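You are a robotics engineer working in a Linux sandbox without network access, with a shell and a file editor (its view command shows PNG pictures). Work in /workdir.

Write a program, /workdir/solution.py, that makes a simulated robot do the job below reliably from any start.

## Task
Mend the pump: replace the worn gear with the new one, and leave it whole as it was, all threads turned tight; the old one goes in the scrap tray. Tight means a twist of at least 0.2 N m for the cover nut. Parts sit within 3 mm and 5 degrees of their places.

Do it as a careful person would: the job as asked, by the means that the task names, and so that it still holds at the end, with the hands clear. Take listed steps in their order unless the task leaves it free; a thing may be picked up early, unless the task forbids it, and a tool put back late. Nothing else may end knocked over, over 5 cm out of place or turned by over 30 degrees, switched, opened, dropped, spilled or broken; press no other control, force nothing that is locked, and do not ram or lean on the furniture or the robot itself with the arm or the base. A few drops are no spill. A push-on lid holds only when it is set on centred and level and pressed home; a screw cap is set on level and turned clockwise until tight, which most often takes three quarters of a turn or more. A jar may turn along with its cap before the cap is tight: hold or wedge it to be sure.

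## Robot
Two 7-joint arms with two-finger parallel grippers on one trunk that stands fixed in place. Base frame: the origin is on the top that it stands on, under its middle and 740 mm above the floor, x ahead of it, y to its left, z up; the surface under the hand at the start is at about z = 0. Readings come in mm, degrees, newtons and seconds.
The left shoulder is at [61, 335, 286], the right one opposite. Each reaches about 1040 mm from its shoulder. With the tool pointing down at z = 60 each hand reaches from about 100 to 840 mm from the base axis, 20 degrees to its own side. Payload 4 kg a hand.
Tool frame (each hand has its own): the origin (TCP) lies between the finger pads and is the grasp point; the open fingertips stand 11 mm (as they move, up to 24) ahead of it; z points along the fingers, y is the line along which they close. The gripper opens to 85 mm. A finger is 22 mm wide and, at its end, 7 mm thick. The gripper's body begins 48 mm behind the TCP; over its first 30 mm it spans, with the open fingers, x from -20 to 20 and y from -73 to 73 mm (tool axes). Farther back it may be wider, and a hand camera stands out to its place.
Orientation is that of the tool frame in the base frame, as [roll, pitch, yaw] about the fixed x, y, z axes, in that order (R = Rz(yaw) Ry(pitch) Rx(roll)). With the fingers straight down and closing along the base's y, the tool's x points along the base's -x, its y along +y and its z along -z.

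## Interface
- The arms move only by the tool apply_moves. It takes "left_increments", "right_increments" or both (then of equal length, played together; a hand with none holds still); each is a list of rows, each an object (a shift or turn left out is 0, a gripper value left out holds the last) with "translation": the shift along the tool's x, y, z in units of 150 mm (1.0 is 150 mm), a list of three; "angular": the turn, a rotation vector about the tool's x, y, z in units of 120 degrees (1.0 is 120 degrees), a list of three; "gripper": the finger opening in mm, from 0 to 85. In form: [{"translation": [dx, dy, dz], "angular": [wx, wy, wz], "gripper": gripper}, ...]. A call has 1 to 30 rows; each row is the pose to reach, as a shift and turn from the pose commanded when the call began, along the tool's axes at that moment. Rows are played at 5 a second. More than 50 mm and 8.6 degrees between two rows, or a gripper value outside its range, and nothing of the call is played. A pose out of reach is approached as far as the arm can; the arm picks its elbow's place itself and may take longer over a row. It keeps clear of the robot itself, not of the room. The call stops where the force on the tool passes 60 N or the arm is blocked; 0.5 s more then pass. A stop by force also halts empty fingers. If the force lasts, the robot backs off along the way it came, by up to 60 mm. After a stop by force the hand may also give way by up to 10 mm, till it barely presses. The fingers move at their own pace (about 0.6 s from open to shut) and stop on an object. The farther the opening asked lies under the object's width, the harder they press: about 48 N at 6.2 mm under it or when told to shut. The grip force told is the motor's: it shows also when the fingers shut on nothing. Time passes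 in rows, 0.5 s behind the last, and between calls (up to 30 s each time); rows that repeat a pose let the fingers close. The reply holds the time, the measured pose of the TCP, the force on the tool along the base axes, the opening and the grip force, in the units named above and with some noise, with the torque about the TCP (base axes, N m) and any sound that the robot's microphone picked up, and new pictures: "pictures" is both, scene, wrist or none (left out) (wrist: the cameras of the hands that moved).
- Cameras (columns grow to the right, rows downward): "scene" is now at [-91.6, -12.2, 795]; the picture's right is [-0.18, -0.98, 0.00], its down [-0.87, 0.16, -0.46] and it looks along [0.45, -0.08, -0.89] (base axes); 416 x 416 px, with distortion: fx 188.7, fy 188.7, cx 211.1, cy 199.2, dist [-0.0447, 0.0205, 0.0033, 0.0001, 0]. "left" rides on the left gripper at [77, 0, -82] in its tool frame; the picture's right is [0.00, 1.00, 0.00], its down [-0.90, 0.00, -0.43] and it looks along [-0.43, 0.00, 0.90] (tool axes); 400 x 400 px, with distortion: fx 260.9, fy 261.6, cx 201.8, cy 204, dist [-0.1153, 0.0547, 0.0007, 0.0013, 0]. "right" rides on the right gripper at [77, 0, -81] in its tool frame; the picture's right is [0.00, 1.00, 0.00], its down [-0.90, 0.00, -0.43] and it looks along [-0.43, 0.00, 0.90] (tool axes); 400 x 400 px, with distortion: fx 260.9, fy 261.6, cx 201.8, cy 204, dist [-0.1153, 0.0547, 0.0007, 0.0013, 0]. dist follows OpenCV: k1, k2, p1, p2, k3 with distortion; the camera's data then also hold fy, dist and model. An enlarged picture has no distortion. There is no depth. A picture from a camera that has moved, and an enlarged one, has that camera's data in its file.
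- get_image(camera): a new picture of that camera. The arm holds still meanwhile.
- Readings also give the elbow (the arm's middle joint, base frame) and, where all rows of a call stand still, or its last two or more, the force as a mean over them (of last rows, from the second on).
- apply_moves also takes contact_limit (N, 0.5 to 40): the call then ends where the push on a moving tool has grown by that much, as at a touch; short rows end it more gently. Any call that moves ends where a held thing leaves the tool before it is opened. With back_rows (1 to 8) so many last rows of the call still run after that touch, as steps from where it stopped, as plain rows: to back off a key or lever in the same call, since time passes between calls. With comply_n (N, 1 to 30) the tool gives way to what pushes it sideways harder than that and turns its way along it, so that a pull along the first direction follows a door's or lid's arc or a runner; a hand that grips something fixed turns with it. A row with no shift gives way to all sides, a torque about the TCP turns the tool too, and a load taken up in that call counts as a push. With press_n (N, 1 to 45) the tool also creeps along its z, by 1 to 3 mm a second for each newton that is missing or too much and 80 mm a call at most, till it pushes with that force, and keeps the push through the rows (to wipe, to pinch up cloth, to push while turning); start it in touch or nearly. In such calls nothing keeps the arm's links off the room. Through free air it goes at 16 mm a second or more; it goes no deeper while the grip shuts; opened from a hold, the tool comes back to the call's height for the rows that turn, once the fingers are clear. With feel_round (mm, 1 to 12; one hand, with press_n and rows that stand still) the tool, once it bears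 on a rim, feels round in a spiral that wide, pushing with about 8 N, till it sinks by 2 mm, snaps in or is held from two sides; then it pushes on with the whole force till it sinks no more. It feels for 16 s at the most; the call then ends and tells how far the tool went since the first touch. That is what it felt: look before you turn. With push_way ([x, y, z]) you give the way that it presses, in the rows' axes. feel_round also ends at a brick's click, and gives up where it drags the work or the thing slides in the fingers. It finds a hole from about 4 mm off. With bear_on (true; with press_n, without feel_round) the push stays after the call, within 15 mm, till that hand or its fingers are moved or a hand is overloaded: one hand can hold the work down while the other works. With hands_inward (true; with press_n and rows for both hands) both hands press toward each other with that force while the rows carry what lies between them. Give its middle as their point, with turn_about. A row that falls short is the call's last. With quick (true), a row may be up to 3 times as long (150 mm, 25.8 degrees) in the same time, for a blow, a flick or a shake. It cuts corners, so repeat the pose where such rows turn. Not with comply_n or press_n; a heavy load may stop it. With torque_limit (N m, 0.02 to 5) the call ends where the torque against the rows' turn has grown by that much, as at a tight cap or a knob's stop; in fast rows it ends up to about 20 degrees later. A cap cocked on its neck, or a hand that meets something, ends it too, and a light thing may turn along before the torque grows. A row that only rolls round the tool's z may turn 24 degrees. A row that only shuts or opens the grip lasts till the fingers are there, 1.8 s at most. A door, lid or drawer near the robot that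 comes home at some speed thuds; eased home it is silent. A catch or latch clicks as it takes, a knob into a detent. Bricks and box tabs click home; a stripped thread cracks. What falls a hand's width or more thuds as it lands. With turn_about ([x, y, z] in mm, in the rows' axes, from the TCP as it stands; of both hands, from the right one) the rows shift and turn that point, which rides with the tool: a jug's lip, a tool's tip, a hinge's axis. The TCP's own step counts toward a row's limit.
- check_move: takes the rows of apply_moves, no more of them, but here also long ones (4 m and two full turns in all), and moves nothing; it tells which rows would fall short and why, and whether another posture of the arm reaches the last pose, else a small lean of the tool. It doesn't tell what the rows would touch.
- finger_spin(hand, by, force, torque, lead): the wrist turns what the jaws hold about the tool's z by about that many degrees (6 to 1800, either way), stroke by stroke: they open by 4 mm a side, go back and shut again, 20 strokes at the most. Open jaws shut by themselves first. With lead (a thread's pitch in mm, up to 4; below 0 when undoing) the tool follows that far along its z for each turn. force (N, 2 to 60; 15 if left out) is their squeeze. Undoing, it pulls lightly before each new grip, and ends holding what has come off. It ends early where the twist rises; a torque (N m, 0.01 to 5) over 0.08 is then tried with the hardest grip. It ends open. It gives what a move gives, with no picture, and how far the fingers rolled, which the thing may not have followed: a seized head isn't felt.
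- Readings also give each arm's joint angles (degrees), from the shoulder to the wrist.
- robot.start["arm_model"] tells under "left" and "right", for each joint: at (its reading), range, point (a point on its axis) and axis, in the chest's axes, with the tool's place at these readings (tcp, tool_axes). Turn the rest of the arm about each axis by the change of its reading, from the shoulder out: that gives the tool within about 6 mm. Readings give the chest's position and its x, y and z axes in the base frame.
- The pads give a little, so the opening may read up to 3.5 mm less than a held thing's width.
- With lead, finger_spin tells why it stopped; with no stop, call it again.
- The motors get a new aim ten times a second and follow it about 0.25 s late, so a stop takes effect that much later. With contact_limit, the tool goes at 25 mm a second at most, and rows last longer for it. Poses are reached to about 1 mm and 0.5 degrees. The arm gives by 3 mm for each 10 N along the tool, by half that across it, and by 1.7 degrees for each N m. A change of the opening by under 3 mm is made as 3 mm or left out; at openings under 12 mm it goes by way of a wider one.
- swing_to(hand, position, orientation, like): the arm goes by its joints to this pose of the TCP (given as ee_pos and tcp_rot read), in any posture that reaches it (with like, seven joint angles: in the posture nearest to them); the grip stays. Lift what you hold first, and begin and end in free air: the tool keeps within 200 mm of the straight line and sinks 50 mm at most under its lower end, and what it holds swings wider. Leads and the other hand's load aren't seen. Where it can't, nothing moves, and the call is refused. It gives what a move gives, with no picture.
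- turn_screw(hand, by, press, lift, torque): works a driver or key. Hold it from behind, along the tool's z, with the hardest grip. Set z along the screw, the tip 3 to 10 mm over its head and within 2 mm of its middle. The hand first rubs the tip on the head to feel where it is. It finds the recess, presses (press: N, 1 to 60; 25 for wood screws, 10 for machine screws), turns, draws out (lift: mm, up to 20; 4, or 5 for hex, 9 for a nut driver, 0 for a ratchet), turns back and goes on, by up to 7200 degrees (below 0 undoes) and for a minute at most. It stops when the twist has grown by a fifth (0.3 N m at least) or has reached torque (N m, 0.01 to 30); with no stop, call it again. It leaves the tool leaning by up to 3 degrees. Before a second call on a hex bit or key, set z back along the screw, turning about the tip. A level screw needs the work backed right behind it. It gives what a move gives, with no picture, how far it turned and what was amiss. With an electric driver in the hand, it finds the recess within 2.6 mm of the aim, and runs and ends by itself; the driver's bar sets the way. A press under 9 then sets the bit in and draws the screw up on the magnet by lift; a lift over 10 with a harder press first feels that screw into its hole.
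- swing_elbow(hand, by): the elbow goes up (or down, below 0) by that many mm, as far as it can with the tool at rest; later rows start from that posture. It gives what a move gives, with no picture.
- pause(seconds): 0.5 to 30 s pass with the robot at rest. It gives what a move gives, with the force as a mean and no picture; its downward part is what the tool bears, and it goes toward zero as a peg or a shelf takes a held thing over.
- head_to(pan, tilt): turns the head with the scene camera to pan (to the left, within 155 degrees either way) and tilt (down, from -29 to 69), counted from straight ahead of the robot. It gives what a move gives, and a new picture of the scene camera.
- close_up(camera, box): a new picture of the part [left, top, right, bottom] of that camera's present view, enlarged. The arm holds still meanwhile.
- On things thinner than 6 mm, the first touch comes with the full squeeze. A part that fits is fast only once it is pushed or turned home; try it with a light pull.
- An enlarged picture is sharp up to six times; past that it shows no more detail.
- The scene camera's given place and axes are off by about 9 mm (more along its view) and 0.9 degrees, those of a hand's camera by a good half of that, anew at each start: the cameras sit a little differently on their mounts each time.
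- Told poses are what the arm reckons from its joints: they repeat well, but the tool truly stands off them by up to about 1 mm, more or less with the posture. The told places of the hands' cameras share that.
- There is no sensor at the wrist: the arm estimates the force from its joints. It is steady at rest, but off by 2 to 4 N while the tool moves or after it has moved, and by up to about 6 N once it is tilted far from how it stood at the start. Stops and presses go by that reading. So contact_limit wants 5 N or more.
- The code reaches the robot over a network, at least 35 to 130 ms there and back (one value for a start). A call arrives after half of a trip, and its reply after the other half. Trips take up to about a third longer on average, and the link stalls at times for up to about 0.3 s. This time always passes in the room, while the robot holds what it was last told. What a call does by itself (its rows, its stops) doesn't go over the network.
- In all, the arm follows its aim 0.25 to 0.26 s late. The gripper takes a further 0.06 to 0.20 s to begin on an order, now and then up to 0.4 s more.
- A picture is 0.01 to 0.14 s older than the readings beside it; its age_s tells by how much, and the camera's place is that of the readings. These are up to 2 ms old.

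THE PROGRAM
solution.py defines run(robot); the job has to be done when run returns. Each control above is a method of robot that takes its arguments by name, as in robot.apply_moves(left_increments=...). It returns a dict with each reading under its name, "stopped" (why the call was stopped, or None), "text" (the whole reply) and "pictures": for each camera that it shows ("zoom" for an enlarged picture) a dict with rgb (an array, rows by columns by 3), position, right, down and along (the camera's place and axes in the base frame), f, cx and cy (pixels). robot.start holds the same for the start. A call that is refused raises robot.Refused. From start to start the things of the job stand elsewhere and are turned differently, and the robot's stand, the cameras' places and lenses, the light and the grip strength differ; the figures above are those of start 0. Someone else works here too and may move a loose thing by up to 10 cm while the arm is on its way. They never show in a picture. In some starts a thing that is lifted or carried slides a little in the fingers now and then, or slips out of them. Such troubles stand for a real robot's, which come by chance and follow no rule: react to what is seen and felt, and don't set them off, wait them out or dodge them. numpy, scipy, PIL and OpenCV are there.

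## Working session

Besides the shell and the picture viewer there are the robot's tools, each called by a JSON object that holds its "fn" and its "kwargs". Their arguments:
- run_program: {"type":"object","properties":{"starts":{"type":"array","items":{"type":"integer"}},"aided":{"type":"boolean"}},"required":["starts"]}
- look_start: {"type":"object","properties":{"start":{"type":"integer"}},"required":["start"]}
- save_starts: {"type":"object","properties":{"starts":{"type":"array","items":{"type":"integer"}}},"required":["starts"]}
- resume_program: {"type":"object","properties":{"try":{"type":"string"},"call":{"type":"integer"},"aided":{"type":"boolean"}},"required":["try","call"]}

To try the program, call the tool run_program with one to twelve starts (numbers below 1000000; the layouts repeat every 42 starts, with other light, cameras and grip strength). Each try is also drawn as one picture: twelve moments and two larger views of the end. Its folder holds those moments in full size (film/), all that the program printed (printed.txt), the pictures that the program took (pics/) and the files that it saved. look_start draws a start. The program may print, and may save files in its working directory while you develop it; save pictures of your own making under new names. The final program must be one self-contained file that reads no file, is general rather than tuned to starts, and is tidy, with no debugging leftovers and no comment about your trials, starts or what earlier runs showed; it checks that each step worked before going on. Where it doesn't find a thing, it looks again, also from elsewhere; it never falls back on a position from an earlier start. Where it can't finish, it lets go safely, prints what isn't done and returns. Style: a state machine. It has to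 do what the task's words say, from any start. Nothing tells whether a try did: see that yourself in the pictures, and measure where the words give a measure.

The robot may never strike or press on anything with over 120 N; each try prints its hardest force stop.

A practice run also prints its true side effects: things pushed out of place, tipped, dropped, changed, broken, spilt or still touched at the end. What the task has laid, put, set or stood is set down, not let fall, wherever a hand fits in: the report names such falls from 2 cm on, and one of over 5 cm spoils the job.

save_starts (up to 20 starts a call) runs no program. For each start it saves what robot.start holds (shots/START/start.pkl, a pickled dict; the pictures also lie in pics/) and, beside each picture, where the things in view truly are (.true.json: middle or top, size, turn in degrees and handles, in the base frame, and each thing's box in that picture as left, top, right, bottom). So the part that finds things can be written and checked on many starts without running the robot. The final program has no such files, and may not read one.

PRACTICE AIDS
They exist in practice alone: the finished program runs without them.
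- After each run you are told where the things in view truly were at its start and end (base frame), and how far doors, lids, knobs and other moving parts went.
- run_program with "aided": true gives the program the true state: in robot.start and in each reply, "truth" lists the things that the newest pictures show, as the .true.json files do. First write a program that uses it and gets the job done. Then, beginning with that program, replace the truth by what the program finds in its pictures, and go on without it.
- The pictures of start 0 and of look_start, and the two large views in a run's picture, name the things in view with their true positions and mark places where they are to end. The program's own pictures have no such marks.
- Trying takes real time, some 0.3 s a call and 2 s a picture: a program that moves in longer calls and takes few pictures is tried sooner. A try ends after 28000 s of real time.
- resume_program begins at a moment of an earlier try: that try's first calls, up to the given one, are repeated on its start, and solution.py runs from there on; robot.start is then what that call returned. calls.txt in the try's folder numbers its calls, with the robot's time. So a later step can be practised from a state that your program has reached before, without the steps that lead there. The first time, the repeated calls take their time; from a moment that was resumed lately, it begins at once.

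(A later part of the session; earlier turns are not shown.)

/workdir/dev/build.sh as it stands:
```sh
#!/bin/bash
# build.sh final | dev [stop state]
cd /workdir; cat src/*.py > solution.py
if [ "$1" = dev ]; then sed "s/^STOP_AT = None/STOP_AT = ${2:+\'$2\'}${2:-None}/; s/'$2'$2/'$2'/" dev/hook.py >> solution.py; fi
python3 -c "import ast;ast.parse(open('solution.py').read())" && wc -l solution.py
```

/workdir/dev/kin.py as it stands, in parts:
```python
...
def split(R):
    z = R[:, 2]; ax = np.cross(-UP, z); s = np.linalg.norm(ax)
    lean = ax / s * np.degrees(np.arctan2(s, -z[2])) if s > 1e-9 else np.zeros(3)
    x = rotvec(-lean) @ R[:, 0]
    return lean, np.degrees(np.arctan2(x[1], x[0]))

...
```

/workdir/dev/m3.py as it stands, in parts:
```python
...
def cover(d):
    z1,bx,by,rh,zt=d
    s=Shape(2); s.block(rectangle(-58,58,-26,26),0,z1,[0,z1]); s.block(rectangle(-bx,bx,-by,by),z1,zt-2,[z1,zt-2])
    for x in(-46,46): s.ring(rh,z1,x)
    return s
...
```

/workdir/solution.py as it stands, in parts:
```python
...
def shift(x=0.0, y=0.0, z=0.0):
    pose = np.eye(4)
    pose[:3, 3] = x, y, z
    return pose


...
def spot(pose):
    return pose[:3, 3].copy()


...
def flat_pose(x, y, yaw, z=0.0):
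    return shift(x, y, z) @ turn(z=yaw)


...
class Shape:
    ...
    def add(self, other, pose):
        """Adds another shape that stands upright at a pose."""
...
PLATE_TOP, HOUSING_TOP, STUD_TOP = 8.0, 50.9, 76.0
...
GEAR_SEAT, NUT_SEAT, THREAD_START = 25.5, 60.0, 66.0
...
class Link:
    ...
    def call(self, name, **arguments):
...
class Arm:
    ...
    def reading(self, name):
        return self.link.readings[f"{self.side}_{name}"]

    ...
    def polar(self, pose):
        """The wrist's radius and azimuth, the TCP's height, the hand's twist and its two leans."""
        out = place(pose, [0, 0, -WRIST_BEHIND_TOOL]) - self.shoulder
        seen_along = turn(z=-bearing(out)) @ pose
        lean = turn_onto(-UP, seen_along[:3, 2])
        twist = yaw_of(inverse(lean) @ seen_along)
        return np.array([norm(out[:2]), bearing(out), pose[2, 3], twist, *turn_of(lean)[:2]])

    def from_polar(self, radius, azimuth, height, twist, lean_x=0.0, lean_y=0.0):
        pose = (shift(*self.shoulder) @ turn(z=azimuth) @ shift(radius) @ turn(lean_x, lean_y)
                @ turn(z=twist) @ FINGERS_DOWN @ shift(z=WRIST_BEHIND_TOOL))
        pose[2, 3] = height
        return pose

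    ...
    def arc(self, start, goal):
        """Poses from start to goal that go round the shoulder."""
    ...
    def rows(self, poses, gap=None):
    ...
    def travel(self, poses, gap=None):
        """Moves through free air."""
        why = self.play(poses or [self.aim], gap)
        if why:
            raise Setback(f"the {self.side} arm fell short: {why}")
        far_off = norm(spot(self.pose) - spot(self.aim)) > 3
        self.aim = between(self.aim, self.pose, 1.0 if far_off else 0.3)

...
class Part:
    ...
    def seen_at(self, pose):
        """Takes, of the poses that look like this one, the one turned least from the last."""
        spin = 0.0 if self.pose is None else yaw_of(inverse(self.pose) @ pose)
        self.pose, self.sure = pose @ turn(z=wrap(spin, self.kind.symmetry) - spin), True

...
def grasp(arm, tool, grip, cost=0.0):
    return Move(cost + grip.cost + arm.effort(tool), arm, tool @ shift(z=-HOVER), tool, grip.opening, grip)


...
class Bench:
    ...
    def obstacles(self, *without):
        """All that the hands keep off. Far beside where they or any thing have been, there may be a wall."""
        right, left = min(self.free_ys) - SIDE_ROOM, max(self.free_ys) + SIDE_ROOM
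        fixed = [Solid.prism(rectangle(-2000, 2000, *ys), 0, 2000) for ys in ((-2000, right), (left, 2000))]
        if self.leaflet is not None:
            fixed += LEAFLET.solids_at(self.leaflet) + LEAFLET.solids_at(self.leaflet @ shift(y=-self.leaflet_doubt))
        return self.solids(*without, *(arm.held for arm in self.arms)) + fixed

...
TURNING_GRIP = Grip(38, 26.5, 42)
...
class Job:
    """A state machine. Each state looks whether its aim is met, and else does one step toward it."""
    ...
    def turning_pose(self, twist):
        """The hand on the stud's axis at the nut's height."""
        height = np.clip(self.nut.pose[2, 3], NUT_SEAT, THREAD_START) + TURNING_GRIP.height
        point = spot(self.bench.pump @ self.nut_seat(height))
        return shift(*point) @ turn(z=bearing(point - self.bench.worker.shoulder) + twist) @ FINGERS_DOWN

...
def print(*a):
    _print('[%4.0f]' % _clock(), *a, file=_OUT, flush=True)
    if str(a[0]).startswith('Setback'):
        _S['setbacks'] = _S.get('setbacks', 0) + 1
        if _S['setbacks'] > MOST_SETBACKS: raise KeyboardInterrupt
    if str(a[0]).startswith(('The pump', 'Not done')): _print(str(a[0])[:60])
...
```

```bash
cd /workdir; grep -H "Setback" runs/039_*/log.txt | sed 's/runs.//; s/.log.txt//' | cut -c1-200; cat dev/proof.py; cat dev/drops.py | head -60
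```

```text
039_start1013:[ 288] Setback while laying the cover nuts aside: the cover nut left the fingers.
039_start1013:[ 454] Setback while putting the cover nuts on: the cover nut is no longer where it was.
039_start1013:[ 506] Setback while putting the cover nuts on: the cover nut left the fingers.
039_start1020:[ 356] Setback while putting the new gear in: the fingers shut at 0 mm, not at 12 mm.
039_start1020:[ 569] Setback while putting the cover nuts on: the cover nut left the fingers.
039_start1036:[ 400] Setback while putting the cover nuts on: the fingers shut at 0 mm, not at 26 mm.
039_start168029:[ 207] Setback while laying the cover nuts aside: the cover nut left the fingers.
039_start168029:[ 520] Setback while putting the cover nuts on: the cover nut left the fingers.
039_start228:[ 541] Setback while putting the cover nuts on: the fingers shut at 0 mm, not at 26 mm.
"""proof.py out RUN start:px,py,yaw,tx,ty ... : per try the last tray view, the last pocket view, the last pump view."""
import sys, glob, json, cv2, numpy as np
out, run = sys.argv[1:3]
def miss(d, p):
    h, w = d['shape']
    way = np.array(d['along']) + np.array(d['right']) * (w / 2 - d['cx']) / d['f'] + np.array(d['down']) * (h / 2 - d['cy']) / d['f']
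    way /= np.linalg.norm(way)
    v = np.array(p, float) - d['position']
    return np.linalg.norm(v - (v @ way) * way)
tiles = []
for a in sys.argv[3:]:
    s, r = a.split(':'); px, py, yaw, tx, ty = map(float, r.split(','))
    pics = []
    for f in sorted(glob.glob(f'runs/{run}_start{s}/pics/*zoom.json'), key=lambda f: int(f.split('/')[-1].split('_')[0])):
        d = json.load(open(f)); d['file'] = f[:-5] + '.png'; d['shape'] = cv2.imread(d['file']).shape[:2]
        if d['position'][2] < 700: pics.append(d)
    u = np.array([np.cos(np.radians(yaw)), np.sin(np.radians(yaw)), 0])
    tray = [d for d in pics if miss(d, [tx, ty, 15]) < 45]
    later = pics[pics.index(tray[-1]) + 1:] if tray else pics
    pocket = [d for d in later if 234 < d['position'][2] < 243 and min(miss(d, np.array([px, py, 46]) + k * u) for k in (-15.25, 15.25)) < 14 and d['shape'][1] / 2 / d['f'] < 0.25]
    for name, some in (('tray', tray), ('pocket', pocket), ('end', pics)):
        im = cv2.resize(cv2.imread(some[-1]['file']), (200, 200), interpolation=cv2.INTER_AREA) if some else np.zeros((200, 200, 3), np.uint8)
        cv2.putText(im, f"{s} {name} {some[-1]['file'].split('/')[-1][:3] if some else ''}", (4, 16), 0, 0.5, (0, 255, 255), 1, cv2.LINE_AA)
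        tiles.append(im)
while len(tiles) % 6: tiles.append(np.zeros((200, 200, 3), np.uint8))
cv2.imwrite(out, np.vstack([np.hstack(tiles[k:k + 6]) for k in range(0, len(tiles), 6)]))

# ---- DEV ONLY: test drops
MOST_SETBACKS = 24
CHANCE = {'cover nut': 0.5, 'cover': 0.9, 'new gear': 0.9, 'worn gear': 0.9}
def _rng():
    if 'rng' not in _S: _S['rng'] = np.random.default_rng(int(_S['link'].start['pictures']['scene']['rgb'].sum()) + SEED)
    return _S['rng']
SEED = 0
def _held(r, arm, part, width):
    key = (_S['state'][0].replace('park_nut', 'undo_nut'), _S['state'][1]); done = _S.setdefault('dropped', set()); _S['fuse'] = None
    if key not in done:
        done.add(key)
        if _rng().random() < CHANCE[part.kind.name]:
            _S['fuse'] = int(_rng().integers(4, 17) if _S['job'].bench.over_pump(part.middle) else _rng().integers(1, 11))
_wrap(Arm, 'take_hold', _held)
_play = Arm.play
def _play2(arm, poses, gap=None, **limits):
    k = _S.get('fuse')
    if arm.held and k is not None and 'press_n' not in limits:
        if k < len(poses):
            _S['fuse'] = None; rows = arm.rows(poses[:k + 3])
            for row in list(rows.values())[0][k:]: row['gripper'] = arm.held_width + 12
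            _say('  TEST DROP', arm.held.kind.name, spot(poses[k] @ arm.hold))
            arm.link.call('apply_moves', **rows, **limits); arm.aim = arm.pose
            return _play(arm, [arm.aim], 0) or 'cut'
        _S['fuse'] = k - len(poses)
    return _play(arm, poses, gap, **limits)
Arm.play = _play2
def _skip(j):
    j.stud = 1 - j.stud
    return State.START_NUT if j.stud else State.INSPECT
Job.tighten_nut = _skip
```

View /workdir/runs/039_start1027/film.png

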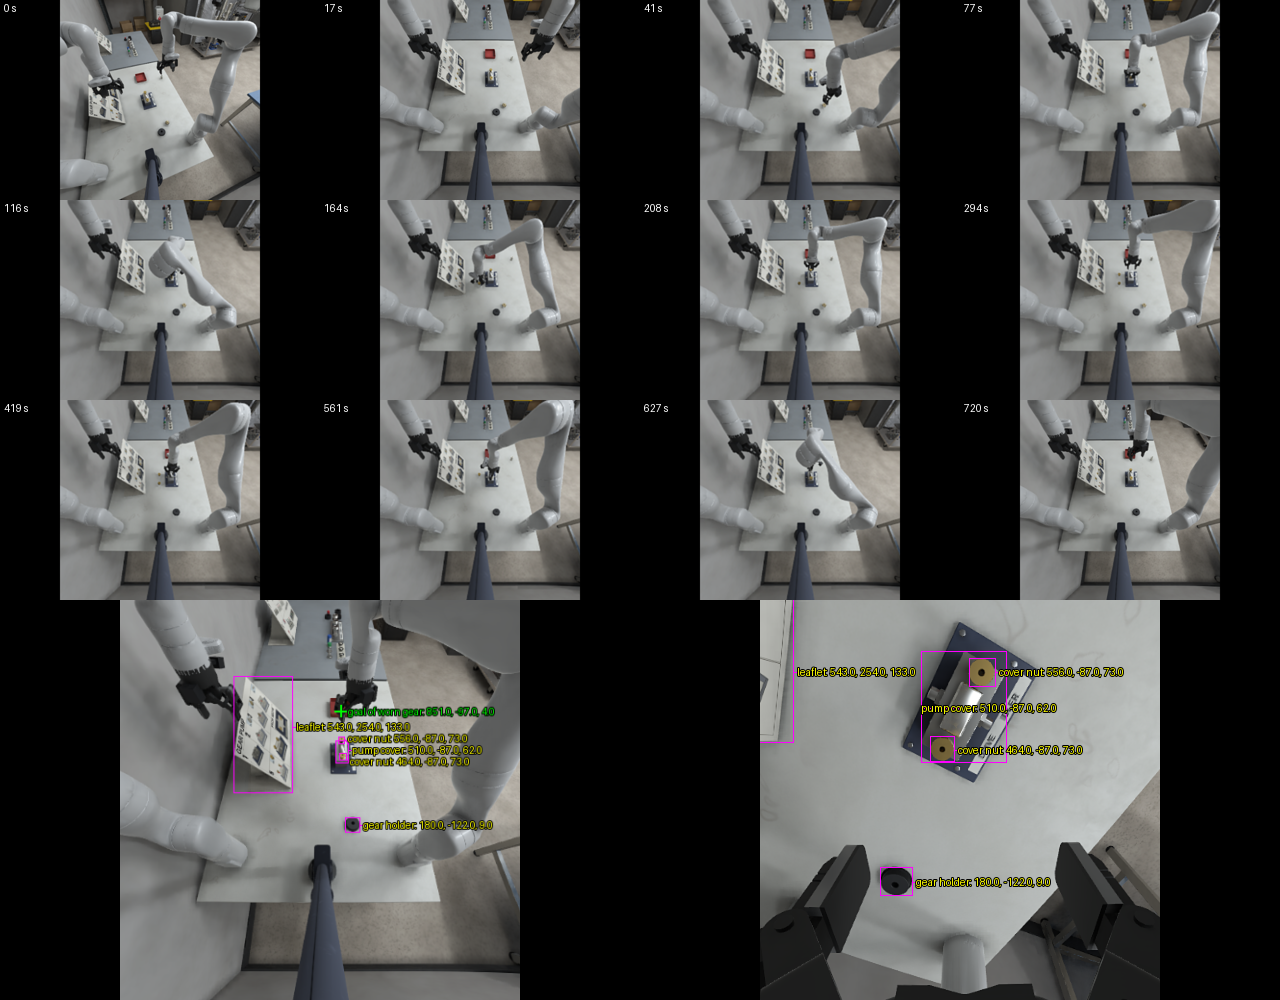

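```bash
cd /workdir; dev/build.sh final; awk 'length>120' solution.py | wc -l; grep -n -i -E "dev\b|truth|debug|trial|start [0-9]|open\(|pickle" solution.py | head; python3 -m pyflakes solution.py 2>&1 | head; python3 - <<'E'
import re,ast
s=open('/workdir/solution.py').read(); t=ast.parse(s)
names=set()
for n in ast.walk(t):
    if isinstance(n,(ast.FunctionDef,ast.ClassDef)): names.add(n.name)
for n in t.body:
    if isinstance(n,ast.Assign):
        for x in ast.walk(n.targets[0]):
            if isinstance(x,ast.Name): names.add(x.id)
print([n for n in names if len(re.findall(r'\b'+n+r'\b',s))<2])
E
python3 dev/proof.py /tmp/p.png 039 168029:213,-210,-90,203,-550 210029:213,-210,-90,203,-550 378010:213,-110,-90,203,-450 322:213,40,-90,203,-300 209:263,140,-90,253,-200 228:213,40,-90,203,-300 1009:510,-87,0,852,-97 1013:510,-87,0,852,-97 1020:263,140,-90,253,-200 1027:510,-87,0,852,-97 1036:213,40,-90,203,-300 1044:263,140,-90,253,-200
python3 -c "
for n in (2001,2003,2005,2008,2010,2012,2015,2017,2026,2038,2045,2046): print(n, n%42, end='; ')"
```

```text
2244 solution.py
0
python3.13: No module named pyflakes
['undo_nut', 'start_nut', 'fit_new_gear', 'survey', 'look_inside', 'tighten_nut', 'find_new_gear', 'fit_cover', 'measure_pump', 'park_nut', 'inspect', 'park_cover', 'scrap_worn_gear']
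2001 27; 2003 29; 2005 31; 2008 34; 2010 36; 2012 38; 2015 41; 2017 1; 2026 10; 2038 22; 2045 29; 2046 30; 
```

View /tmp/p.png

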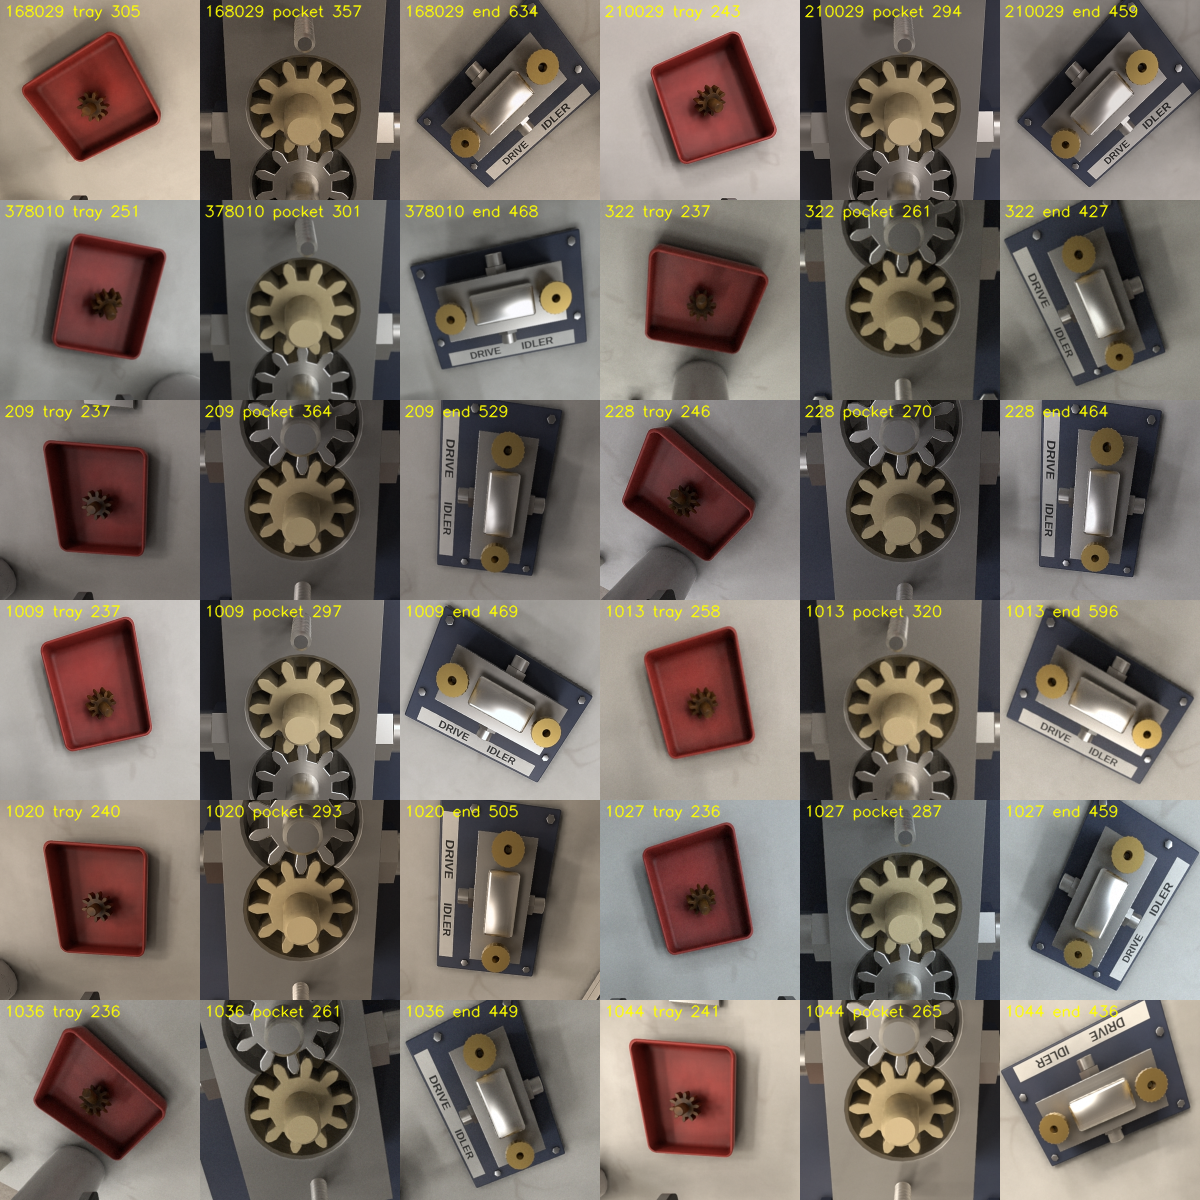

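{"fn": "run_program", "kwargs": {"starts": [2001,2003,2005,2008,2010,2012,2015,2017,2026,2038,2045,2046]}}

```text
start 2001: the program ran to its end; ended at 654 s after 379 calls; force stops 0; side effects: none; picture: runs/040_start2001/film.png
truly, at the start (base frame, mm): new gear middle [228.0, 203.0, 22.0], turned 104.0 degrees; pump cover middle [213.0, -60.0, 62.0], turned -90.0 degrees; cover nut middle [213.0, -14.0, 73.0], turned -90.0 degrees; cover nut middle [213.0, -106.0, 73.0], turned -90.0 degrees; scrap tray top [203.0, -400.0, 4.0], turned -90.0 degrees; leaflet middle [509.0, -54.0, 133.0], turned -72.0 degrees; scrap tray middle [203.0, -400.0, 15.0], turned -90.0 degrees
truly, at the end (base frame, mm): pump cover middle [213.0, -60.0, 62.0], turned -90.0 degrees; cover nut middle [213.0, -14.0, 73.0], turned 54.0 degrees; cover nut middle [213.0, -106.0, 73.0], turned 79.0 degrees; worn gear middle [211.0, -396.0, 23.0], turned -157.0 degrees; scrap tray top [203.0, -400.0, 4.0], turned -90.0 degrees; leaflet middle [509.0, -54.0, 133.0], turned -72.0 degrees; scrap tray middle [203.0, -400.0, 15.0], turned -90.0 degrees
The pump is mended.

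start 2003: the program ran to its end; ended at 325 s after 261 calls; force stops 0; side effects: none; picture: runs/040_start2003/film.png
truly, at the start (base frame, mm): new gear middle [34.0, 209.0, 22.0], turned 43.0 degrees; pump cover middle [213.0, -210.0, 62.0], turned -90.0 degrees; cover nut middle [213.0, -164.0, 73.0], turned -90.0 degrees; cover nut middle [213.0, -256.0, 73.0], turned -90.0 degrees; leaflet middle [581.0, -236.0, 133.0], turned -78.0 degrees; scrap tray middle [203.0, -550.0, 15.0], turned -90.0 degrees
truly, at the end (base frame, mm): new gear middle [34.0, 209.0, 22.0], turned 43.0 degrees; pump cover middle [213.0, -210.0, 62.0], turned -90.0 degrees; cover nut middle [318.0, -134.0, 14.0], turned 105.0 degrees; cover nut middle [213.0, -256.0, 73.0], turned -90.0 degrees; scrap tray top [203.0, -550.0, 4.0], turned -90.0 degrees; leaflet middle [581.0, -236.0, 133.0], turned -78.0 degrees
Setback while undoing the cover nuts: the nut is out of reach.
Setback while undoing the cover nuts: the nut is out of reach.
Setback while undoing the cover nuts: the nut is out of reach.
Setback while undoing the cover nuts: the nut is out of reach.
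Setback while undoing the cover nuts: the nut is out of reach.
Setback while undoing the cover nuts: the nut is out of reach.
Setback while undoing the cover nuts: the nut is out of reach.
Setback while undoing the cover nuts: the nut is out of reach.
Setback while undoing the cover nuts: the nut is out of reach.
Setback while undoing the cover nuts: the nut is out of reach.
Setback while undoing the cover nuts: the nut is out of reach.
Setback while undoing the cover nuts: the nut is out of reach.
Setback while undoing the cover nuts: the nut is out of reach.
Setback while undoing the cover nuts: the nut is out of reach.
Setback while undoing the cover nuts: the nut is out of reach.
Setback while undoing the cover nuts: the nut is out of reach.
Setback while undoing the cover nuts: the nut is out of reach.
Setback while undoing the cover nuts: the nut is out of reach.
Setback while undoing the cover nuts: the nut is out of reach.
Setback while undoing the cover nuts: the nut is out of reach.
Not done: undoing the cover nuts; laying the cover nuts aside; taking the cover off; finding the worn gear; putting the worn gear into the scrap tray; putting the new gear in; putting the cover on; putting the cover nuts on; tightening the cover nuts; looking the pump over.

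start 2005: the program ran to its end; ended at 678 s after 385 calls; force stops 0; side effects: none; picture: runs/040_start2005/film.png
truly, at the start (base frame, mm): new gear middle [240.0, 242.0, 22.0], turned -104.0 degrees; pump cover middle [263.0, 90.0, 62.0], turned -90.0 degrees; cover nut middle [263.0, 136.0, 73.0], turned -90.0 degrees; cover nut middle [263.0, 44.0, 73.0], turned -90.0 degrees; scrap tray top [253.0, -250.0, 4.0], turned -90.0 degrees; leaflet middle [605.0, 176.0, 133.0], turned -91.0 degrees; scrap tray middle [253.0, -250.0, 15.0], turned -90.0 degrees; gear holder middle [228.0, 420.0, 9.0], turned -90.0 degrees
truly, at the end (base frame, mm): pump cover middle [263.0, 91.0, 62.0], turned -90.0 degrees; cover nut middle [263.0, 136.0, 73.0], turned 45.0 degrees; cover nut middle [263.0, 44.0, 73.0], turned 63.0 degrees; worn gear middle [263.0, -246.0, 23.0], turned -95.0 degrees; scrap tray top [253.0, -250.0, 4.0], turned -90.0 degrees; leaflet middle [605.0, 176.0, 133.0], turned -91.0 degrees; scrap tray middle [253.0, -250.0, 15.0], turned -90.0 degrees; long roller middle [23.0, -170.0, 23.0], turned -98.0 degrees
The pump is mended.

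start 2008: the program ran to its end; ended at 651 s after 380 calls; force stops 0; side effects: none; picture: runs/040_start2008/film.png
truly, at the start (base frame, mm): new gear middle [280.0, -45.0, 22.0], turned -138.0 degrees; pump cover middle [510.0, -87.0, 62.0], turned 0.0 degrees; cover nut middle [464.0, -87.0, 73.0], turned 0.0 degrees; cover nut middle [556.0, -87.0, 73.0], turned 0.0 degrees; scrap tray top [850.0, -97.0, 4.0], turned 0.0 degrees; leaflet middle [500.0, 194.0, 133.0], turned -20.0 degrees; long roller middle [770.0, -327.0, 23.0], turned -8.0 degrees
truly, at the end (base frame, mm): new gear middle [525.0, -87.0, 47.0], turned -162.0 degrees; pump cover middle [511.0, -87.0, 62.0], turned 0.0 degrees; cover nut middle [464.0, -87.0, 73.0], turned 154.0 degrees; cover nut middle [556.0, -87.0, 73.0], turned 122.0 degrees; scrap tray top [851.0, -97.0, 4.0], turned 0.0 degrees; leaflet middle [500.0, 194.0, 133.0], turned -20.0 degrees; gear holder middle [180.0, -122.0, 9.0], turned 0.0 degrees; long roller middle [770.0, -327.0, 23.0], turned -8.0 degrees
The pump is mended.

start 2010: the program ran to its end; ended at 721 s after 437 calls; force stops 0; side effects: none; picture: runs/040_start2010/film.png
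truly, at the start (base frame, mm): new gear middle [124.0, 186.0, 22.0], turned -92.0 degrees; pump cover middle [263.0, 140.0, 62.0], turned -90.0 degrees; cover nut middle [263.0, 186.0, 73.0], turned -90.0 degrees; cover nut middle [263.0, 94.0, 73.0], turned -90.0 degrees; scrap tray top [253.0, -200.0, 4.0], turned -90.0 degrees; leaflet middle [571.0, 78.0, 133.0], turned -92.0 degrees; gear holder middle [228.0, 470.0, 9.0], turned -90.0 degrees; scrap tray middle [253.0, -200.0, 15.0], turned -90.0 degrees
truly, at the end (base frame, mm): pump cover middle [263.0, 140.0, 62.0], turned -90.0 degrees; cover nut middle [263.0, 186.0, 73.0], turned 67.0 degrees; cover nut middle [263.0, 94.0, 73.0], turned 74.0 degrees; worn gear middle [249.0, -202.0, 26.0], turned -90.0 degrees; scrap tray top [253.0, -200.0, 4.0], turned -90.0 degrees; leaflet middle [571.0, 78.0, 133.0], turned -92.0 degrees; scrap tray middle [253.0, -200.0, 15.0], turned -90.0 degrees; long roller middle [23.0, -120.0, 23.0], turned -98.0 degrees
Setback while putting the new gear in: the new gear left the fingers.
Setback while putting the cover nuts on: the fingers shut at 0 mm, not at 26 mm.
The pump is mended.

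start 2012: the program ran to its end; ended at 744 s after 448 calls; force stops 0; side effects: none; picture: runs/040_start2012/film.png
truly, at the start (base frame, mm): new gear middle [219.0, -238.0, 22.0], turned -58.0 degrees; pump cover middle [510.0, -87.0, 62.0], turned 0.0 degrees; cover nut middle [464.0, -87.0, 73.0], turned 0.0 degrees; cover nut middle [556.0, -87.0, 73.0], turned 0.0 degrees; scrap tray top [850.0, -97.0, 4.0], turned 0.0 degrees; leaflet middle [621.0, 177.0, 133.0], turned -7.0 degrees; long roller middle [770.0, -327.0, 23.0], turned -8.0 degrees; gear holder middle [180.0, -122.0, 9.0], turned 0.0 degrees
truly, at the end (base frame, mm): pump cover middle [510.0, -87.0, 62.0], turned 0.0 degrees; cover nut middle [464.0, -87.0, 73.0], turned 139.0 degrees; cover nut middle [556.0, -87.0, 73.0], turned 106.0 degrees; scrap tray top [851.0, -97.0, 4.0], turned 0.0 degrees; leaflet middle [621.0, 177.0, 133.0], turned -7.0 degrees; gear holder middle [180.0, -122.0, 9.0], turned 0.0 degrees
Setback while putting the cover on: the cover left the fingers.
Setback while putting the cover on: the cover is no longer where it was.
The pump is mended.

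start 2015: the program ran to its end; ended at 749 s after 446 calls; force stops 0; side effects: none; picture: runs/040_start2015/film.png
truly, at the start (base frame, mm): new gear middle [203.0, 281.0, 16.0], turned 155.0 degrees; pump cover middle [263.0, 140.0, 62.0], turned -90.0 degrees; cover nut middle [263.0, 186.0, 73.0], turned -90.0 degrees; cover nut middle [263.0, 94.0, 73.0], turned -90.0 degrees; scrap tray top [253.0, -200.0, 4.0], turned -90.0 degrees; leaflet middle [575.0, 86.0, 133.0], turned -107.0 degrees; gear holder middle [228.0, 470.0, 9.0], turned -90.0 degrees; scrap tray middle [253.0, -200.0, 15.0], turned -90.0 degrees; long roller middle [23.0, -120.0, 23.0], turned -98.0 degrees
truly, at the end (base frame, mm): pump cover middle [263.0, 140.0, 62.0], turned -90.0 degrees; cover nut middle [263.0, 186.0, 73.0], turned 80.0 degrees; cover nut middle [263.0, 94.0, 73.0], turned 68.0 degrees; worn gear middle [250.0, -201.0, 26.0], turned -98.0 degrees; scrap tray top [253.0, -200.0, 4.0], turned -90.0 degrees; leaflet middle [575.0, 86.0, 133.0], turned -107.0 degrees; scrap tray middle [253.0, -200.0, 15.0], turned -90.0 degrees; long roller middle [23.0, -120.0, 23.0], turned -98.0 degrees
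The pump is mended.

start 2017: the program ran to its end; ended at 688 s after 417 calls; force stops 0; side effects: none; picture: runs/040_start2017/film.png
truly, at the start (base frame, mm): new gear middle [207.0, -137.0, 16.0], turned 61.0 degrees; pump cover middle [510.0, -87.0, 62.0], turned 0.0 degrees; cover nut middle [464.0, -87.0, 73.0], turned 0.0 degrees; cover nut middle [556.0, -87.0, 73.0], turned 0.0 degrees; scrap tray top [850.0, -97.0, 4.0], turned 0.0 degrees; leaflet middle [532.0, 300.0, 133.0], turned -3.0 degrees; long roller middle [770.0, -327.0, 23.0], turned -8.0 degrees; gear holder middle [247.0, -208.0, 9.0], turned -34.0 degrees
truly, at the end (base frame, mm): pump cover middle [511.0, -87.0, 62.0], turned 0.0 degrees; cover nut middle [464.0, -87.0, 73.0], turned 140.0 degrees; cover nut middle [556.0, -87.0, 73.0], turned 90.0 degrees; worn gear middle [842.0, -101.0, 23.0], turned -4.0 degrees; scrap tray top [852.0, -97.0, 4.0], turned 0.0 degrees; leaflet middle [532.0, 300.0, 133.0], turned -3.0 degrees; gear holder middle [247.0, -208.0, 9.0], turned -34.0 degrees; long roller middle [770.0, -327.0, 23.0], turned -8.0 degrees
The pump is mended.

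start 2026: the program ran to its end; ended at 765 s after 482 calls; force stops 0; side effects: none; picture: runs/040_start2026/film.png
truly, at the start (base frame, mm): new gear middle [82.0, 230.0, 22.0], turned -52.0 degrees; pump cover middle [213.0, -110.0, 62.0], turned -90.0 degrees; cover nut middle [213.0, -64.0, 73.0], turned -90.0 degrees; cover nut middle [213.0, -156.0, 73.0], turned -90.0 degrees; leaflet middle [587.0, 7.0, 133.0], turned -88.0 degrees; scrap tray middle [203.0, -450.0, 15.0], turned -90.0 degrees
truly, at the end (base frame, mm): pump cover middle [213.0, -111.0, 62.0], turned -90.0 degrees; cover nut middle [213.0, -64.0, 73.0], turned 54.0 degrees; cover nut middle [213.0, -156.0, 73.0], turned -34.0 degrees; worn gear middle [209.0, -446.0, 23.0], turned -78.0 degrees; scrap tray top [203.0, -451.0, 4.0], turned -90.0 degrees; long roller middle [-27.0, -370.0, 23.0], turned -98.0 degrees; scrap tray middle [203.0, -451.0, 15.0], turned -90.0 degrees
Setback while taking the cover off: the cover left the fingers.
Setback while putting the cover nuts on: the cover nut left the fingers.
The pump is mended.

start 2038: the program ran to its end; ended at 732 s after 469 calls; force stops 0; side effects: none; picture: runs/040_start2038/film.png
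truly, at the start (base frame, mm): new gear middle [61.0, 223.0, 22.0], turned -68.0 degrees; pump cover middle [213.0, -110.0, 62.0], turned -90.0 degrees; cover nut middle [213.0, -64.0, 73.0], turned -90.0 degrees; cover nut middle [213.0, -156.0, 73.0], turned -90.0 degrees; scrap tray top [203.0, -450.0, 4.0], turned -90.0 degrees; leaflet middle [495.0, -213.0, 133.0], turned -91.0 degrees; scrap tray middle [203.0, -450.0, 15.0], turned -90.0 degrees
truly, at the end (base frame, mm): pump cover middle [213.0, -110.0, 62.0], turned -90.0 degrees; cover nut middle [213.0, -64.0, 73.0], turned 54.0 degrees; cover nut middle [213.0, -156.0, 73.0], turned 31.0 degrees; worn gear middle [202.0, -446.0, 23.0], turned -102.0 degrees; scrap tray top [203.0, -452.0, 4.0], turned -90.0 degrees; leaflet middle [495.0, -213.0, 133.0], turned -91.0 degrees; gear holder middle [178.0, 220.0, 9.0], turned -90.0 degrees
Setback while putting the new gear in: the fingers shut at 0 mm, not at 12 mm.
The pump is mended.

start 2045: the program ran to its end; ended at 791 s after 449 calls; force stops 0; side effects: none; picture: runs/040_start2045/film.png
truly, at the start (base frame, mm): new gear middle [34.0, 209.0, 22.0], turned 43.0 degrees; pump cover middle [213.0, -210.0, 62.0], turned -90.0 degrees; cover nut middle [213.0, -164.0, 73.0], turned -90.0 degrees; cover nut middle [213.0, -256.0, 73.0], turned -90.0 degrees; leaflet middle [581.0, -236.0, 133.0], turned -78.0 degrees; scrap tray middle [203.0, -550.0, 15.0], turned -90.0 degrees
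truly, at the end (base frame, mm): pump cover middle [213.0, -210.0, 62.0], turned -90.0 degrees; cover nut middle [213.0, -164.0, 73.0], turned 48.0 degrees; cover nut middle [213.0, -256.0, 73.0], turned 35.0 degrees; worn gear middle [197.0, -549.0, 23.0], turned -2.0 degrees; scrap tray top [203.0, -551.0, 4.0], turned -90.0 degrees; leaflet middle [581.0, -236.0, 133.0], turned -78.0 degrees; gear holder middle [178.0, 120.0, 9.0], turned -90.0 degrees
The pump is mended.

start 2046: the program ran to its end; ended at 681 s after 419 calls; force stops 0; side effects: none; picture: runs/040_start2046/film.png
truly, at the start (base frame, mm): new gear middle [118.0, 126.0, 22.0], turned 108.0 degrees; pump cover middle [213.0, -110.0, 62.0], turned -90.0 degrees; cover nut middle [213.0, -64.0, 73.0], turned -90.0 degrees; cover nut middle [213.0, -156.0, 73.0], turned -90.0 degrees; leaflet middle [559.0, -203.0, 133.0], turned -90.0 degrees; scrap tray middle [203.0, -450.0, 15.0], turned -90.0 degrees
truly, at the end (base frame, mm): pump cover middle [213.0, -111.0, 62.0], turned -90.0 degrees; cover nut middle [213.0, -64.0, 73.0], turned 51.0 degrees; cover nut middle [213.0, -156.0, 73.0], turned 35.0 degrees; worn gear middle [201.0, -447.0, 23.0], turned -101.0 degrees; scrap tray top [203.0, -451.0, 4.0], turned -90.0 degrees; leaflet middle [559.0, -203.0, 133.0], turned -90.0 degrees; gear holder middle [178.0, 220.0, 9.0], turned -90.0 degrees
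The pump is mended.
```

```bash
cd /workdir; d=runs/040_start2003; sed -n 100,175p $d/calls.txt | tr '\n' ';'; ls $d/pics | tail -12; cat dev/t40.py
```

```text
100 185.6 s check_move;101 185.7 s check_move;102 186.7 s pause;103 187.7 s apply_moves;104 188.8 s pause;105 188.9 s check_move;106 189.0 s check_move;107 189.1 s check_move;108 189.2 s check_move;109 190.3 s pause;110 191.1 s apply_moves;111 192.1 s pause;112 195.9 s apply_moves;113 197.5 s apply_moves;114 199.9 s apply_moves;115 199.9 s check_move;116 200.0 s check_move;117 200.2 s check_move;118 200.2 s check_move;119 201.3 s pause;120 202.3 s pause;121 204.7 s apply_moves;122 207.1 s apply_moves;123 207.2 s check_move;124 207.2 s check_move;125 207.3 s check_move;126 207.4 s check_move;127 208.5 s pause;128 209.6 s pause;129 211.9 s apply_moves;130 214.3 s apply_moves;131 214.3 s check_move;132 214.5 s check_move;133 214.6 s check_move;134 214.7 s check_move;135 215.7 s pause;136 216.8 s pause;137 218.4 s apply_moves;138 220.0 s apply_moves;139 220.1 s check_move;140 220.2 s check_move;141 220.3 s check_move;142 220.4 s check_move;143 221.5 s pause;144 222.5 s pause;145 224.9 s apply_moves;146 227.3 s apply_moves;147 227.3 s check_move;148 227.4 s check_move;149 227.6 s check_move;150 227.6 s check_move;151 228.7 s pause;152 229.8 s pause;153 232.1 s apply_moves;154 234.5 s apply_moves;155 234.5 s check_move;156 234.6 s check_move;157 234.7 s check_move;158 234.8 s check_move;159 235.9 s pause;160 236.9 s pause;161 238.5 s apply_moves;162 240.1 s apply_moves;163 240.2 s check_move;164 240.3 s check_move;165 240.4 s check_move;166 240.4 s check_move;167 241.5 s pause;168 242.6 s pause;169 244.9 s apply_moves;170 246.7 s apply_moves;171 246.8 s check_move;172 246.8 s check_move;173 246.9 s check_move;174 247.0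 s check_move;175 248.1 s pause;045_zoom.json
045_zoom.png
055_left.json
055_left.png
056_zoom.json
056_zoom.png
109_left.json
109_left.png
117_left.json
117_left.png
118_zoom.json
118_zoom.png
exec(open('/workdir/dev/lib.py').read())
class R: pass
def state(s,pic,pump,leaf,gear,tray):
    r=R(); r.start=pickle.load(open(f'/workdir/shots/{s}/start.pkl','rb')); j=Job(r); b=j.bench; arm=b.worker=b.arms[0]
    d=json.load(open(f'/workdir/runs/036_start{s}/pics/{pic}.json'))
    arm.aim=told_pose(d)@inverse(b.cameras[arm].mount)
    b.pump=flat_pose(*pump); b.leaflet=flat_pose(*leaf); b.cover.seen_at(b.pump@shift(z=HOUSING_TOP))
    for n,x in zip(b.nuts,STUDS): n.seen_at(b.pump@shift(x,0,NUT_SEAT))
    b.new_gear.seen_at(flat_pose(*gear)); b.tray.pose=flat_pose(*tray)
    arm.twist=lambda: arm.polar(arm.aim)[3]
    return j,b,arm
CASES=[(546010,'041_left',(213,-110,-90),(587,7,-88),(82,230,0),(203,-450,0)),(42029,'051_left',(213,-210,-90),(581,-236,-78),(34,209,0),(203,-550,0)),(630029,'046_left',(213,-210,-90),(581,-236,-78),(34,209,0),(203,-550,0))]
if __name__=='__main__':
  for c in CASES:
    j,b,arm=state(*c); print(c[0],'tcp',spot(arm.aim),'polar',arm.polar(arm.aim),'free_ys',np.array(b.free_ys))
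    arm.aim=raised(arm.aim,170); obs=b.obstacles(); names={id(p):f'post{k}' for k,p in enumerate(b.posts)}
    for half in (150,70):
        mv=grasp(arm,j.turning_pose(-half),TURNING_GRIP); print(' half',half,'reach',arm.in_reach(mv.hover),arm.in_reach(mv.touch),arm.polar(mv.hover),'route',arm.route(mv.hover,42,obs) is not None)
        for h in TRAVEL_HEIGHTS[1:]:
            st,en=raised(arm.aim,h),raised(mv.hover,h); ps=arm.arc(st,en); bad=[]
            for k,p in enumerate(ps):
                for o in obs:
                    if not arm.is_clear(p,85,[o],8.0): bad.append((k,names.get(id(o),str(o.low.round()))))
            print('   h',h,len(ps),bad[:3],bad[-1:] )
```

View /workdir/runs/040_start2003/film.png

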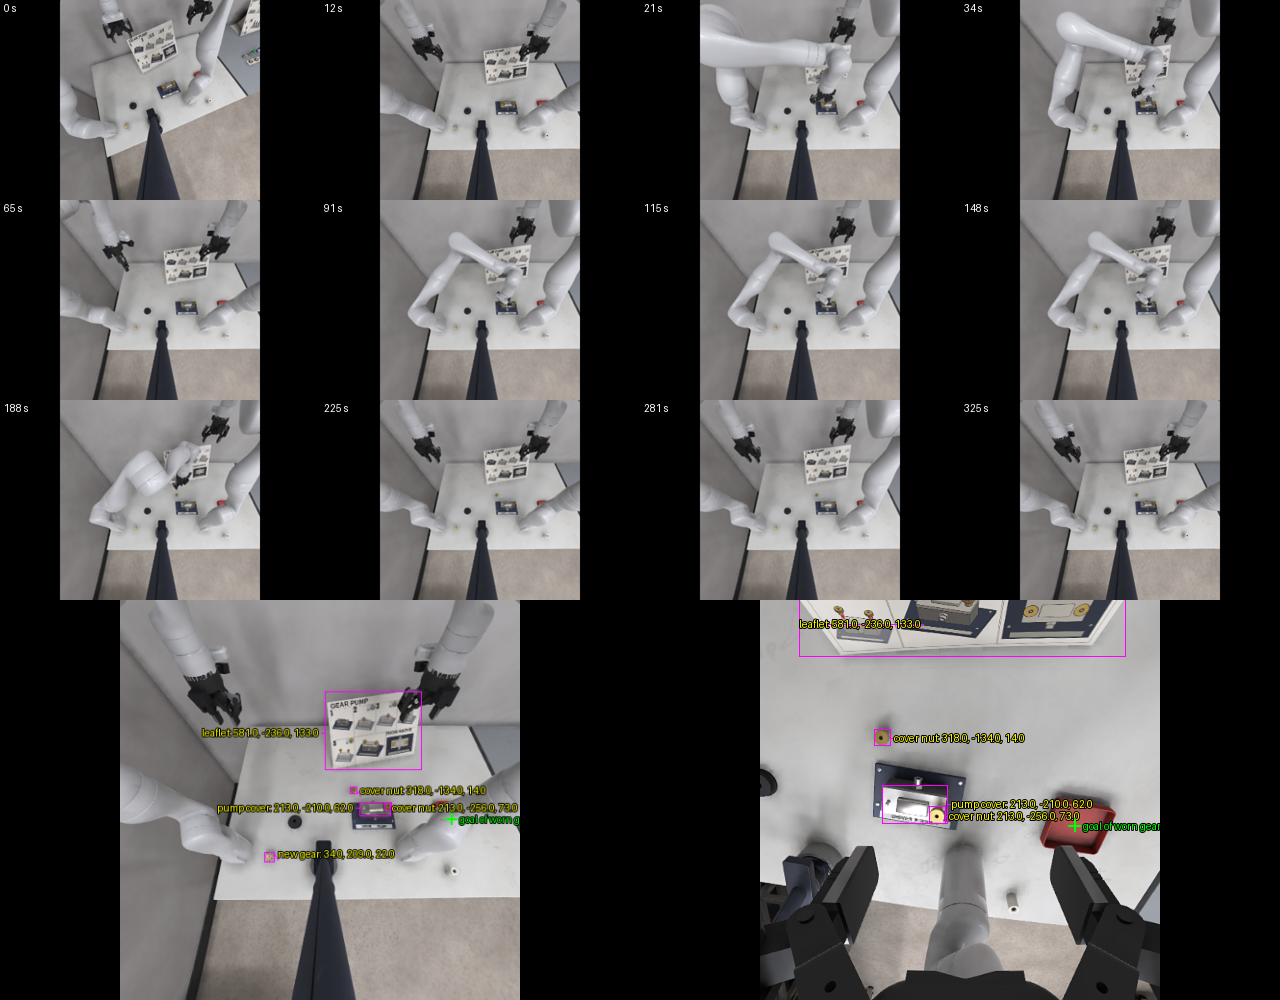

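```bash
cd /workdir; d=runs/040_start2003; sed -n 84,101p $d/calls.txt | tr '\n' ';'; cp solution.py /tmp/final_040.py; cp -r src /tmp/src_040
cat src/*.py > solution.py; cat >> solution.py <<'E'

np.set_printoptions(precision=0, suppress=True, linewidth=200)
def run(robot):
    j = Job(robot); b = j.bench; L, R = b.arms; b.worker = L; j.stud = 1
    b.pump = flat_pose(213, -210, -90); b.leaflet = flat_pose(581, -236, -78); b.cover.seen_at(b.pump @ shift(z=HOUSING_TOP))
    b.nuts[1].seen_at(b.pump @ shift(46, 0, NUT_SEAT)); b.free_ys += [-600, 440]
    def say(t):
        print(t, 'R', R.polar(R.aim), spot(R.pose), R.reading('joint angles'), 'elbow', R.reading('elbow'))
    say('now'); print('L', L.reading('joint angles'), L.reading('elbow'))
    def probe():
        for half in (150, 70):
            mv = grasp(L, j.turning_pose(-half), TURNING_GRIP)
            route = L.route(mv.hover, 42, b.obstacles())
            r = b.link.call('check_move', **L.rows(route + [mv.hover, mv.touch]))
            print('  ', half, len(route), [l[:420] for l in r['text'].split('\n') if 'short' in l])
    probe()
    for radius, az, h in ((380, -20, 400), (460, -20, 400), (460, -40, 400), (380, -60, 400), (300, -90, 400), (540, -10, 400)):
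        goal = R.from_polar(radius, az, h, 0)
        if goal[1, 3] < -640: continue
        R.travel(R.arc(R.aim, goal)); say((radius, az, h)); probe()
E
```

```text
84 174.1 s apply_moves;85 174.9 s apply_moves;86 175.4 s check_move;87 177.4 s apply_moves;88 177.5 s get_image;89 178.7 s apply_moves;90 178.7 s check_move;91 179.9 s apply_moves;92 180.7 s apply_moves;93 182.7 s apply_moves;94 183.9 s apply_moves;95 185.1 s apply_moves;96 185.1 s get_image;97 185.2 s close_up;98 185.3 s check_move;99 185.5 s check_move;100 185.6 s check_move;101 185.7 s check_move;
```

{"fn": "resume_program", "kwargs": {"try": "040_start2003", "call": 101}}

```text
start 2003: the program crashed; ended at 186 s after 0 calls; force stops 0; side effects: none; picture: runs/041_start2003/film.png
truly, at the start (base frame, mm): new gear middle [34.0, 209.0, 22.0], turned 43.0 degrees; pump cover middle [213.0, -210.0, 62.0], turned -90.0 degrees; cover nut middle [213.0, -164.0, 73.0], turned -90.0 degrees; cover nut middle [213.0, -256.0, 73.0], turned -90.0 degrees; leaflet middle [581.0, -236.0, 133.0], turned -78.0 degrees; scrap tray middle [203.0, -550.0, 15.0], turned -90.0 degrees
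truly, at the end (base frame, mm): new gear middle [34.0, 209.0, 22.0], turned 43.0 degrees; pump cover middle [213.0, -210.0, 62.0], turned -90.0 degrees; cover nut middle [318.0, -134.0, 14.0], turned 105.0 degrees; cover nut middle [213.0, -256.0, 73.0], turned -90.0 degrees; leaflet middle [581.0, -236.0, 133.0], turned -78.0 degrees; gear holder middle [178.0, 120.0, 9.0], turned -90.0 degrees; scrap tray middle [203.0, -550.0, 15.0], turned -90.0 degrees
Traceback (most recent call last):
  File "solution.py", line 2248, in run
    j = Job(robot); b = j.bench; L, R = b.arms; b.worker = L; j.stud = 1
  File "solution.py", line 1935, in __init__
    self.bench = Bench(robot)
                 ~~~~~^^^^^^^
  File "solution.py", line 1275, in __init__
    self.cameras = {arm: Camera(self.link, arm) for arm in self.arms}
                         ~~~~~~^^^^^^^^^^^^^^^^
  File "solution.py", line 1074, in __init__
    self.mount = inverse(arm.pose) @ told_pose(link.start["pictures"][arm.side]) if arm else None
                                               ~~~~~~~~~~~~~~~~~~~~~~^^^^^^^^^^
KeyError: 'left'
```

```bash
cd /workdir; python3 - <<'E'
s=open('solution.py').read()
s=s.replace("def run(robot):\n    j = Job(robot); b","Camera.__init__ = lambda *a: None\ndef run(robot):\n    j = Job(robot); b")
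open('solution.py','w').write(s)
E
```

```text
(no output)
```

{"fn": "resume_program", "kwargs": {"try": "040_start2003", "call": 101}}

```text
start 2003: the program crashed; ended at 186 s after 1 calls; force stops 0; side effects: none; picture: runs/042_start2003/film.png
truly, at the start (base frame, mm): new gear middle [34.0, 209.0, 22.0], turned 43.0 degrees; pump cover middle [213.0, -210.0, 62.0], turned -90.0 degrees; cover nut middle [213.0, -164.0, 73.0], turned -90.0 degrees; cover nut middle [213.0, -256.0, 73.0], turned -90.0 degrees; leaflet middle [581.0, -236.0, 133.0], turned -78.0 degrees; scrap tray middle [203.0, -550.0, 15.0], turned -90.0 degrees
truly, at the end (base frame, mm): new gear middle [34.0, 209.0, 22.0], turned 43.0 degrees; pump cover middle [213.0, -210.0, 62.0], turned -90.0 degrees; cover nut middle [318.0, -134.0, 14.0], turned 105.0 degrees; cover nut middle [213.0, -256.0, 73.0], turned -90.0 degrees; leaflet middle [581.0, -236.0, 133.0], turned -78.0 degrees; gear holder middle [178.0, 120.0, 9.0], turned -90.0 degrees; scrap tray middle [203.0, -550.0, 15.0], turned -90.0 degrees
now R [460.   0. 400.  -0.   0.   0.] [ 520. -330.  400.] [19.8, 21.6, 33.0, 65.0, -11.6, 96.5, 9.9] elbow [211.1, -283.0, 676.1]
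L [87.2, 47.7, 48.0, 85.8, -38.0, 63.7, -68.8] [83.1, 16.2, 564.8]
Traceback (most recent call last):
  File "solution.py", line 856, in call
    reply = getattr(self.robot, name)(**arguments)
Refused: the rows must be a list of 1 to 30 entries

The above exception was the direct cause of the following exception:

Traceback (most recent call last):
  File "solution.py", line 2261, in run
    probe()
    ~~~~~^^
  File "solution.py", line 2259, in probe
    r = b.link.call('check_move', **L.rows(route + [mv.hover, mv.touch]))
  File "solution.py", line 858, in call
    raise Setback(f"{name} was refused: {refusal}") from refusal
<run_path>.Setback: check_move was refused: the rows must be a list of 1 to 30 entries
```

```bash
cd /workdir; python3 - <<'E'
s=open('solution.py').read()
s=s.replace("**L.rows(route + [mv.hover, mv.touch])","**L.rows((route + [mv.hover, mv.touch])[::-2][::-1])")
s=s.replace("((380, -20, 400), (460, -20, 400), (460, -40, 400), (380, -60, 400), (300, -90, 400), (540, -10, 400))","((380, 0, 400), (300, 0, 400), (300, -10, 400), (380, -10, 400), (460, -10, 400), (300, -20, 400), (380, -20, 400), (460, -20, 400), (300, -40, 400), (300, -60, 400))")
open('solution.py','w').write(s)
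E
```

```text
(no output)
```

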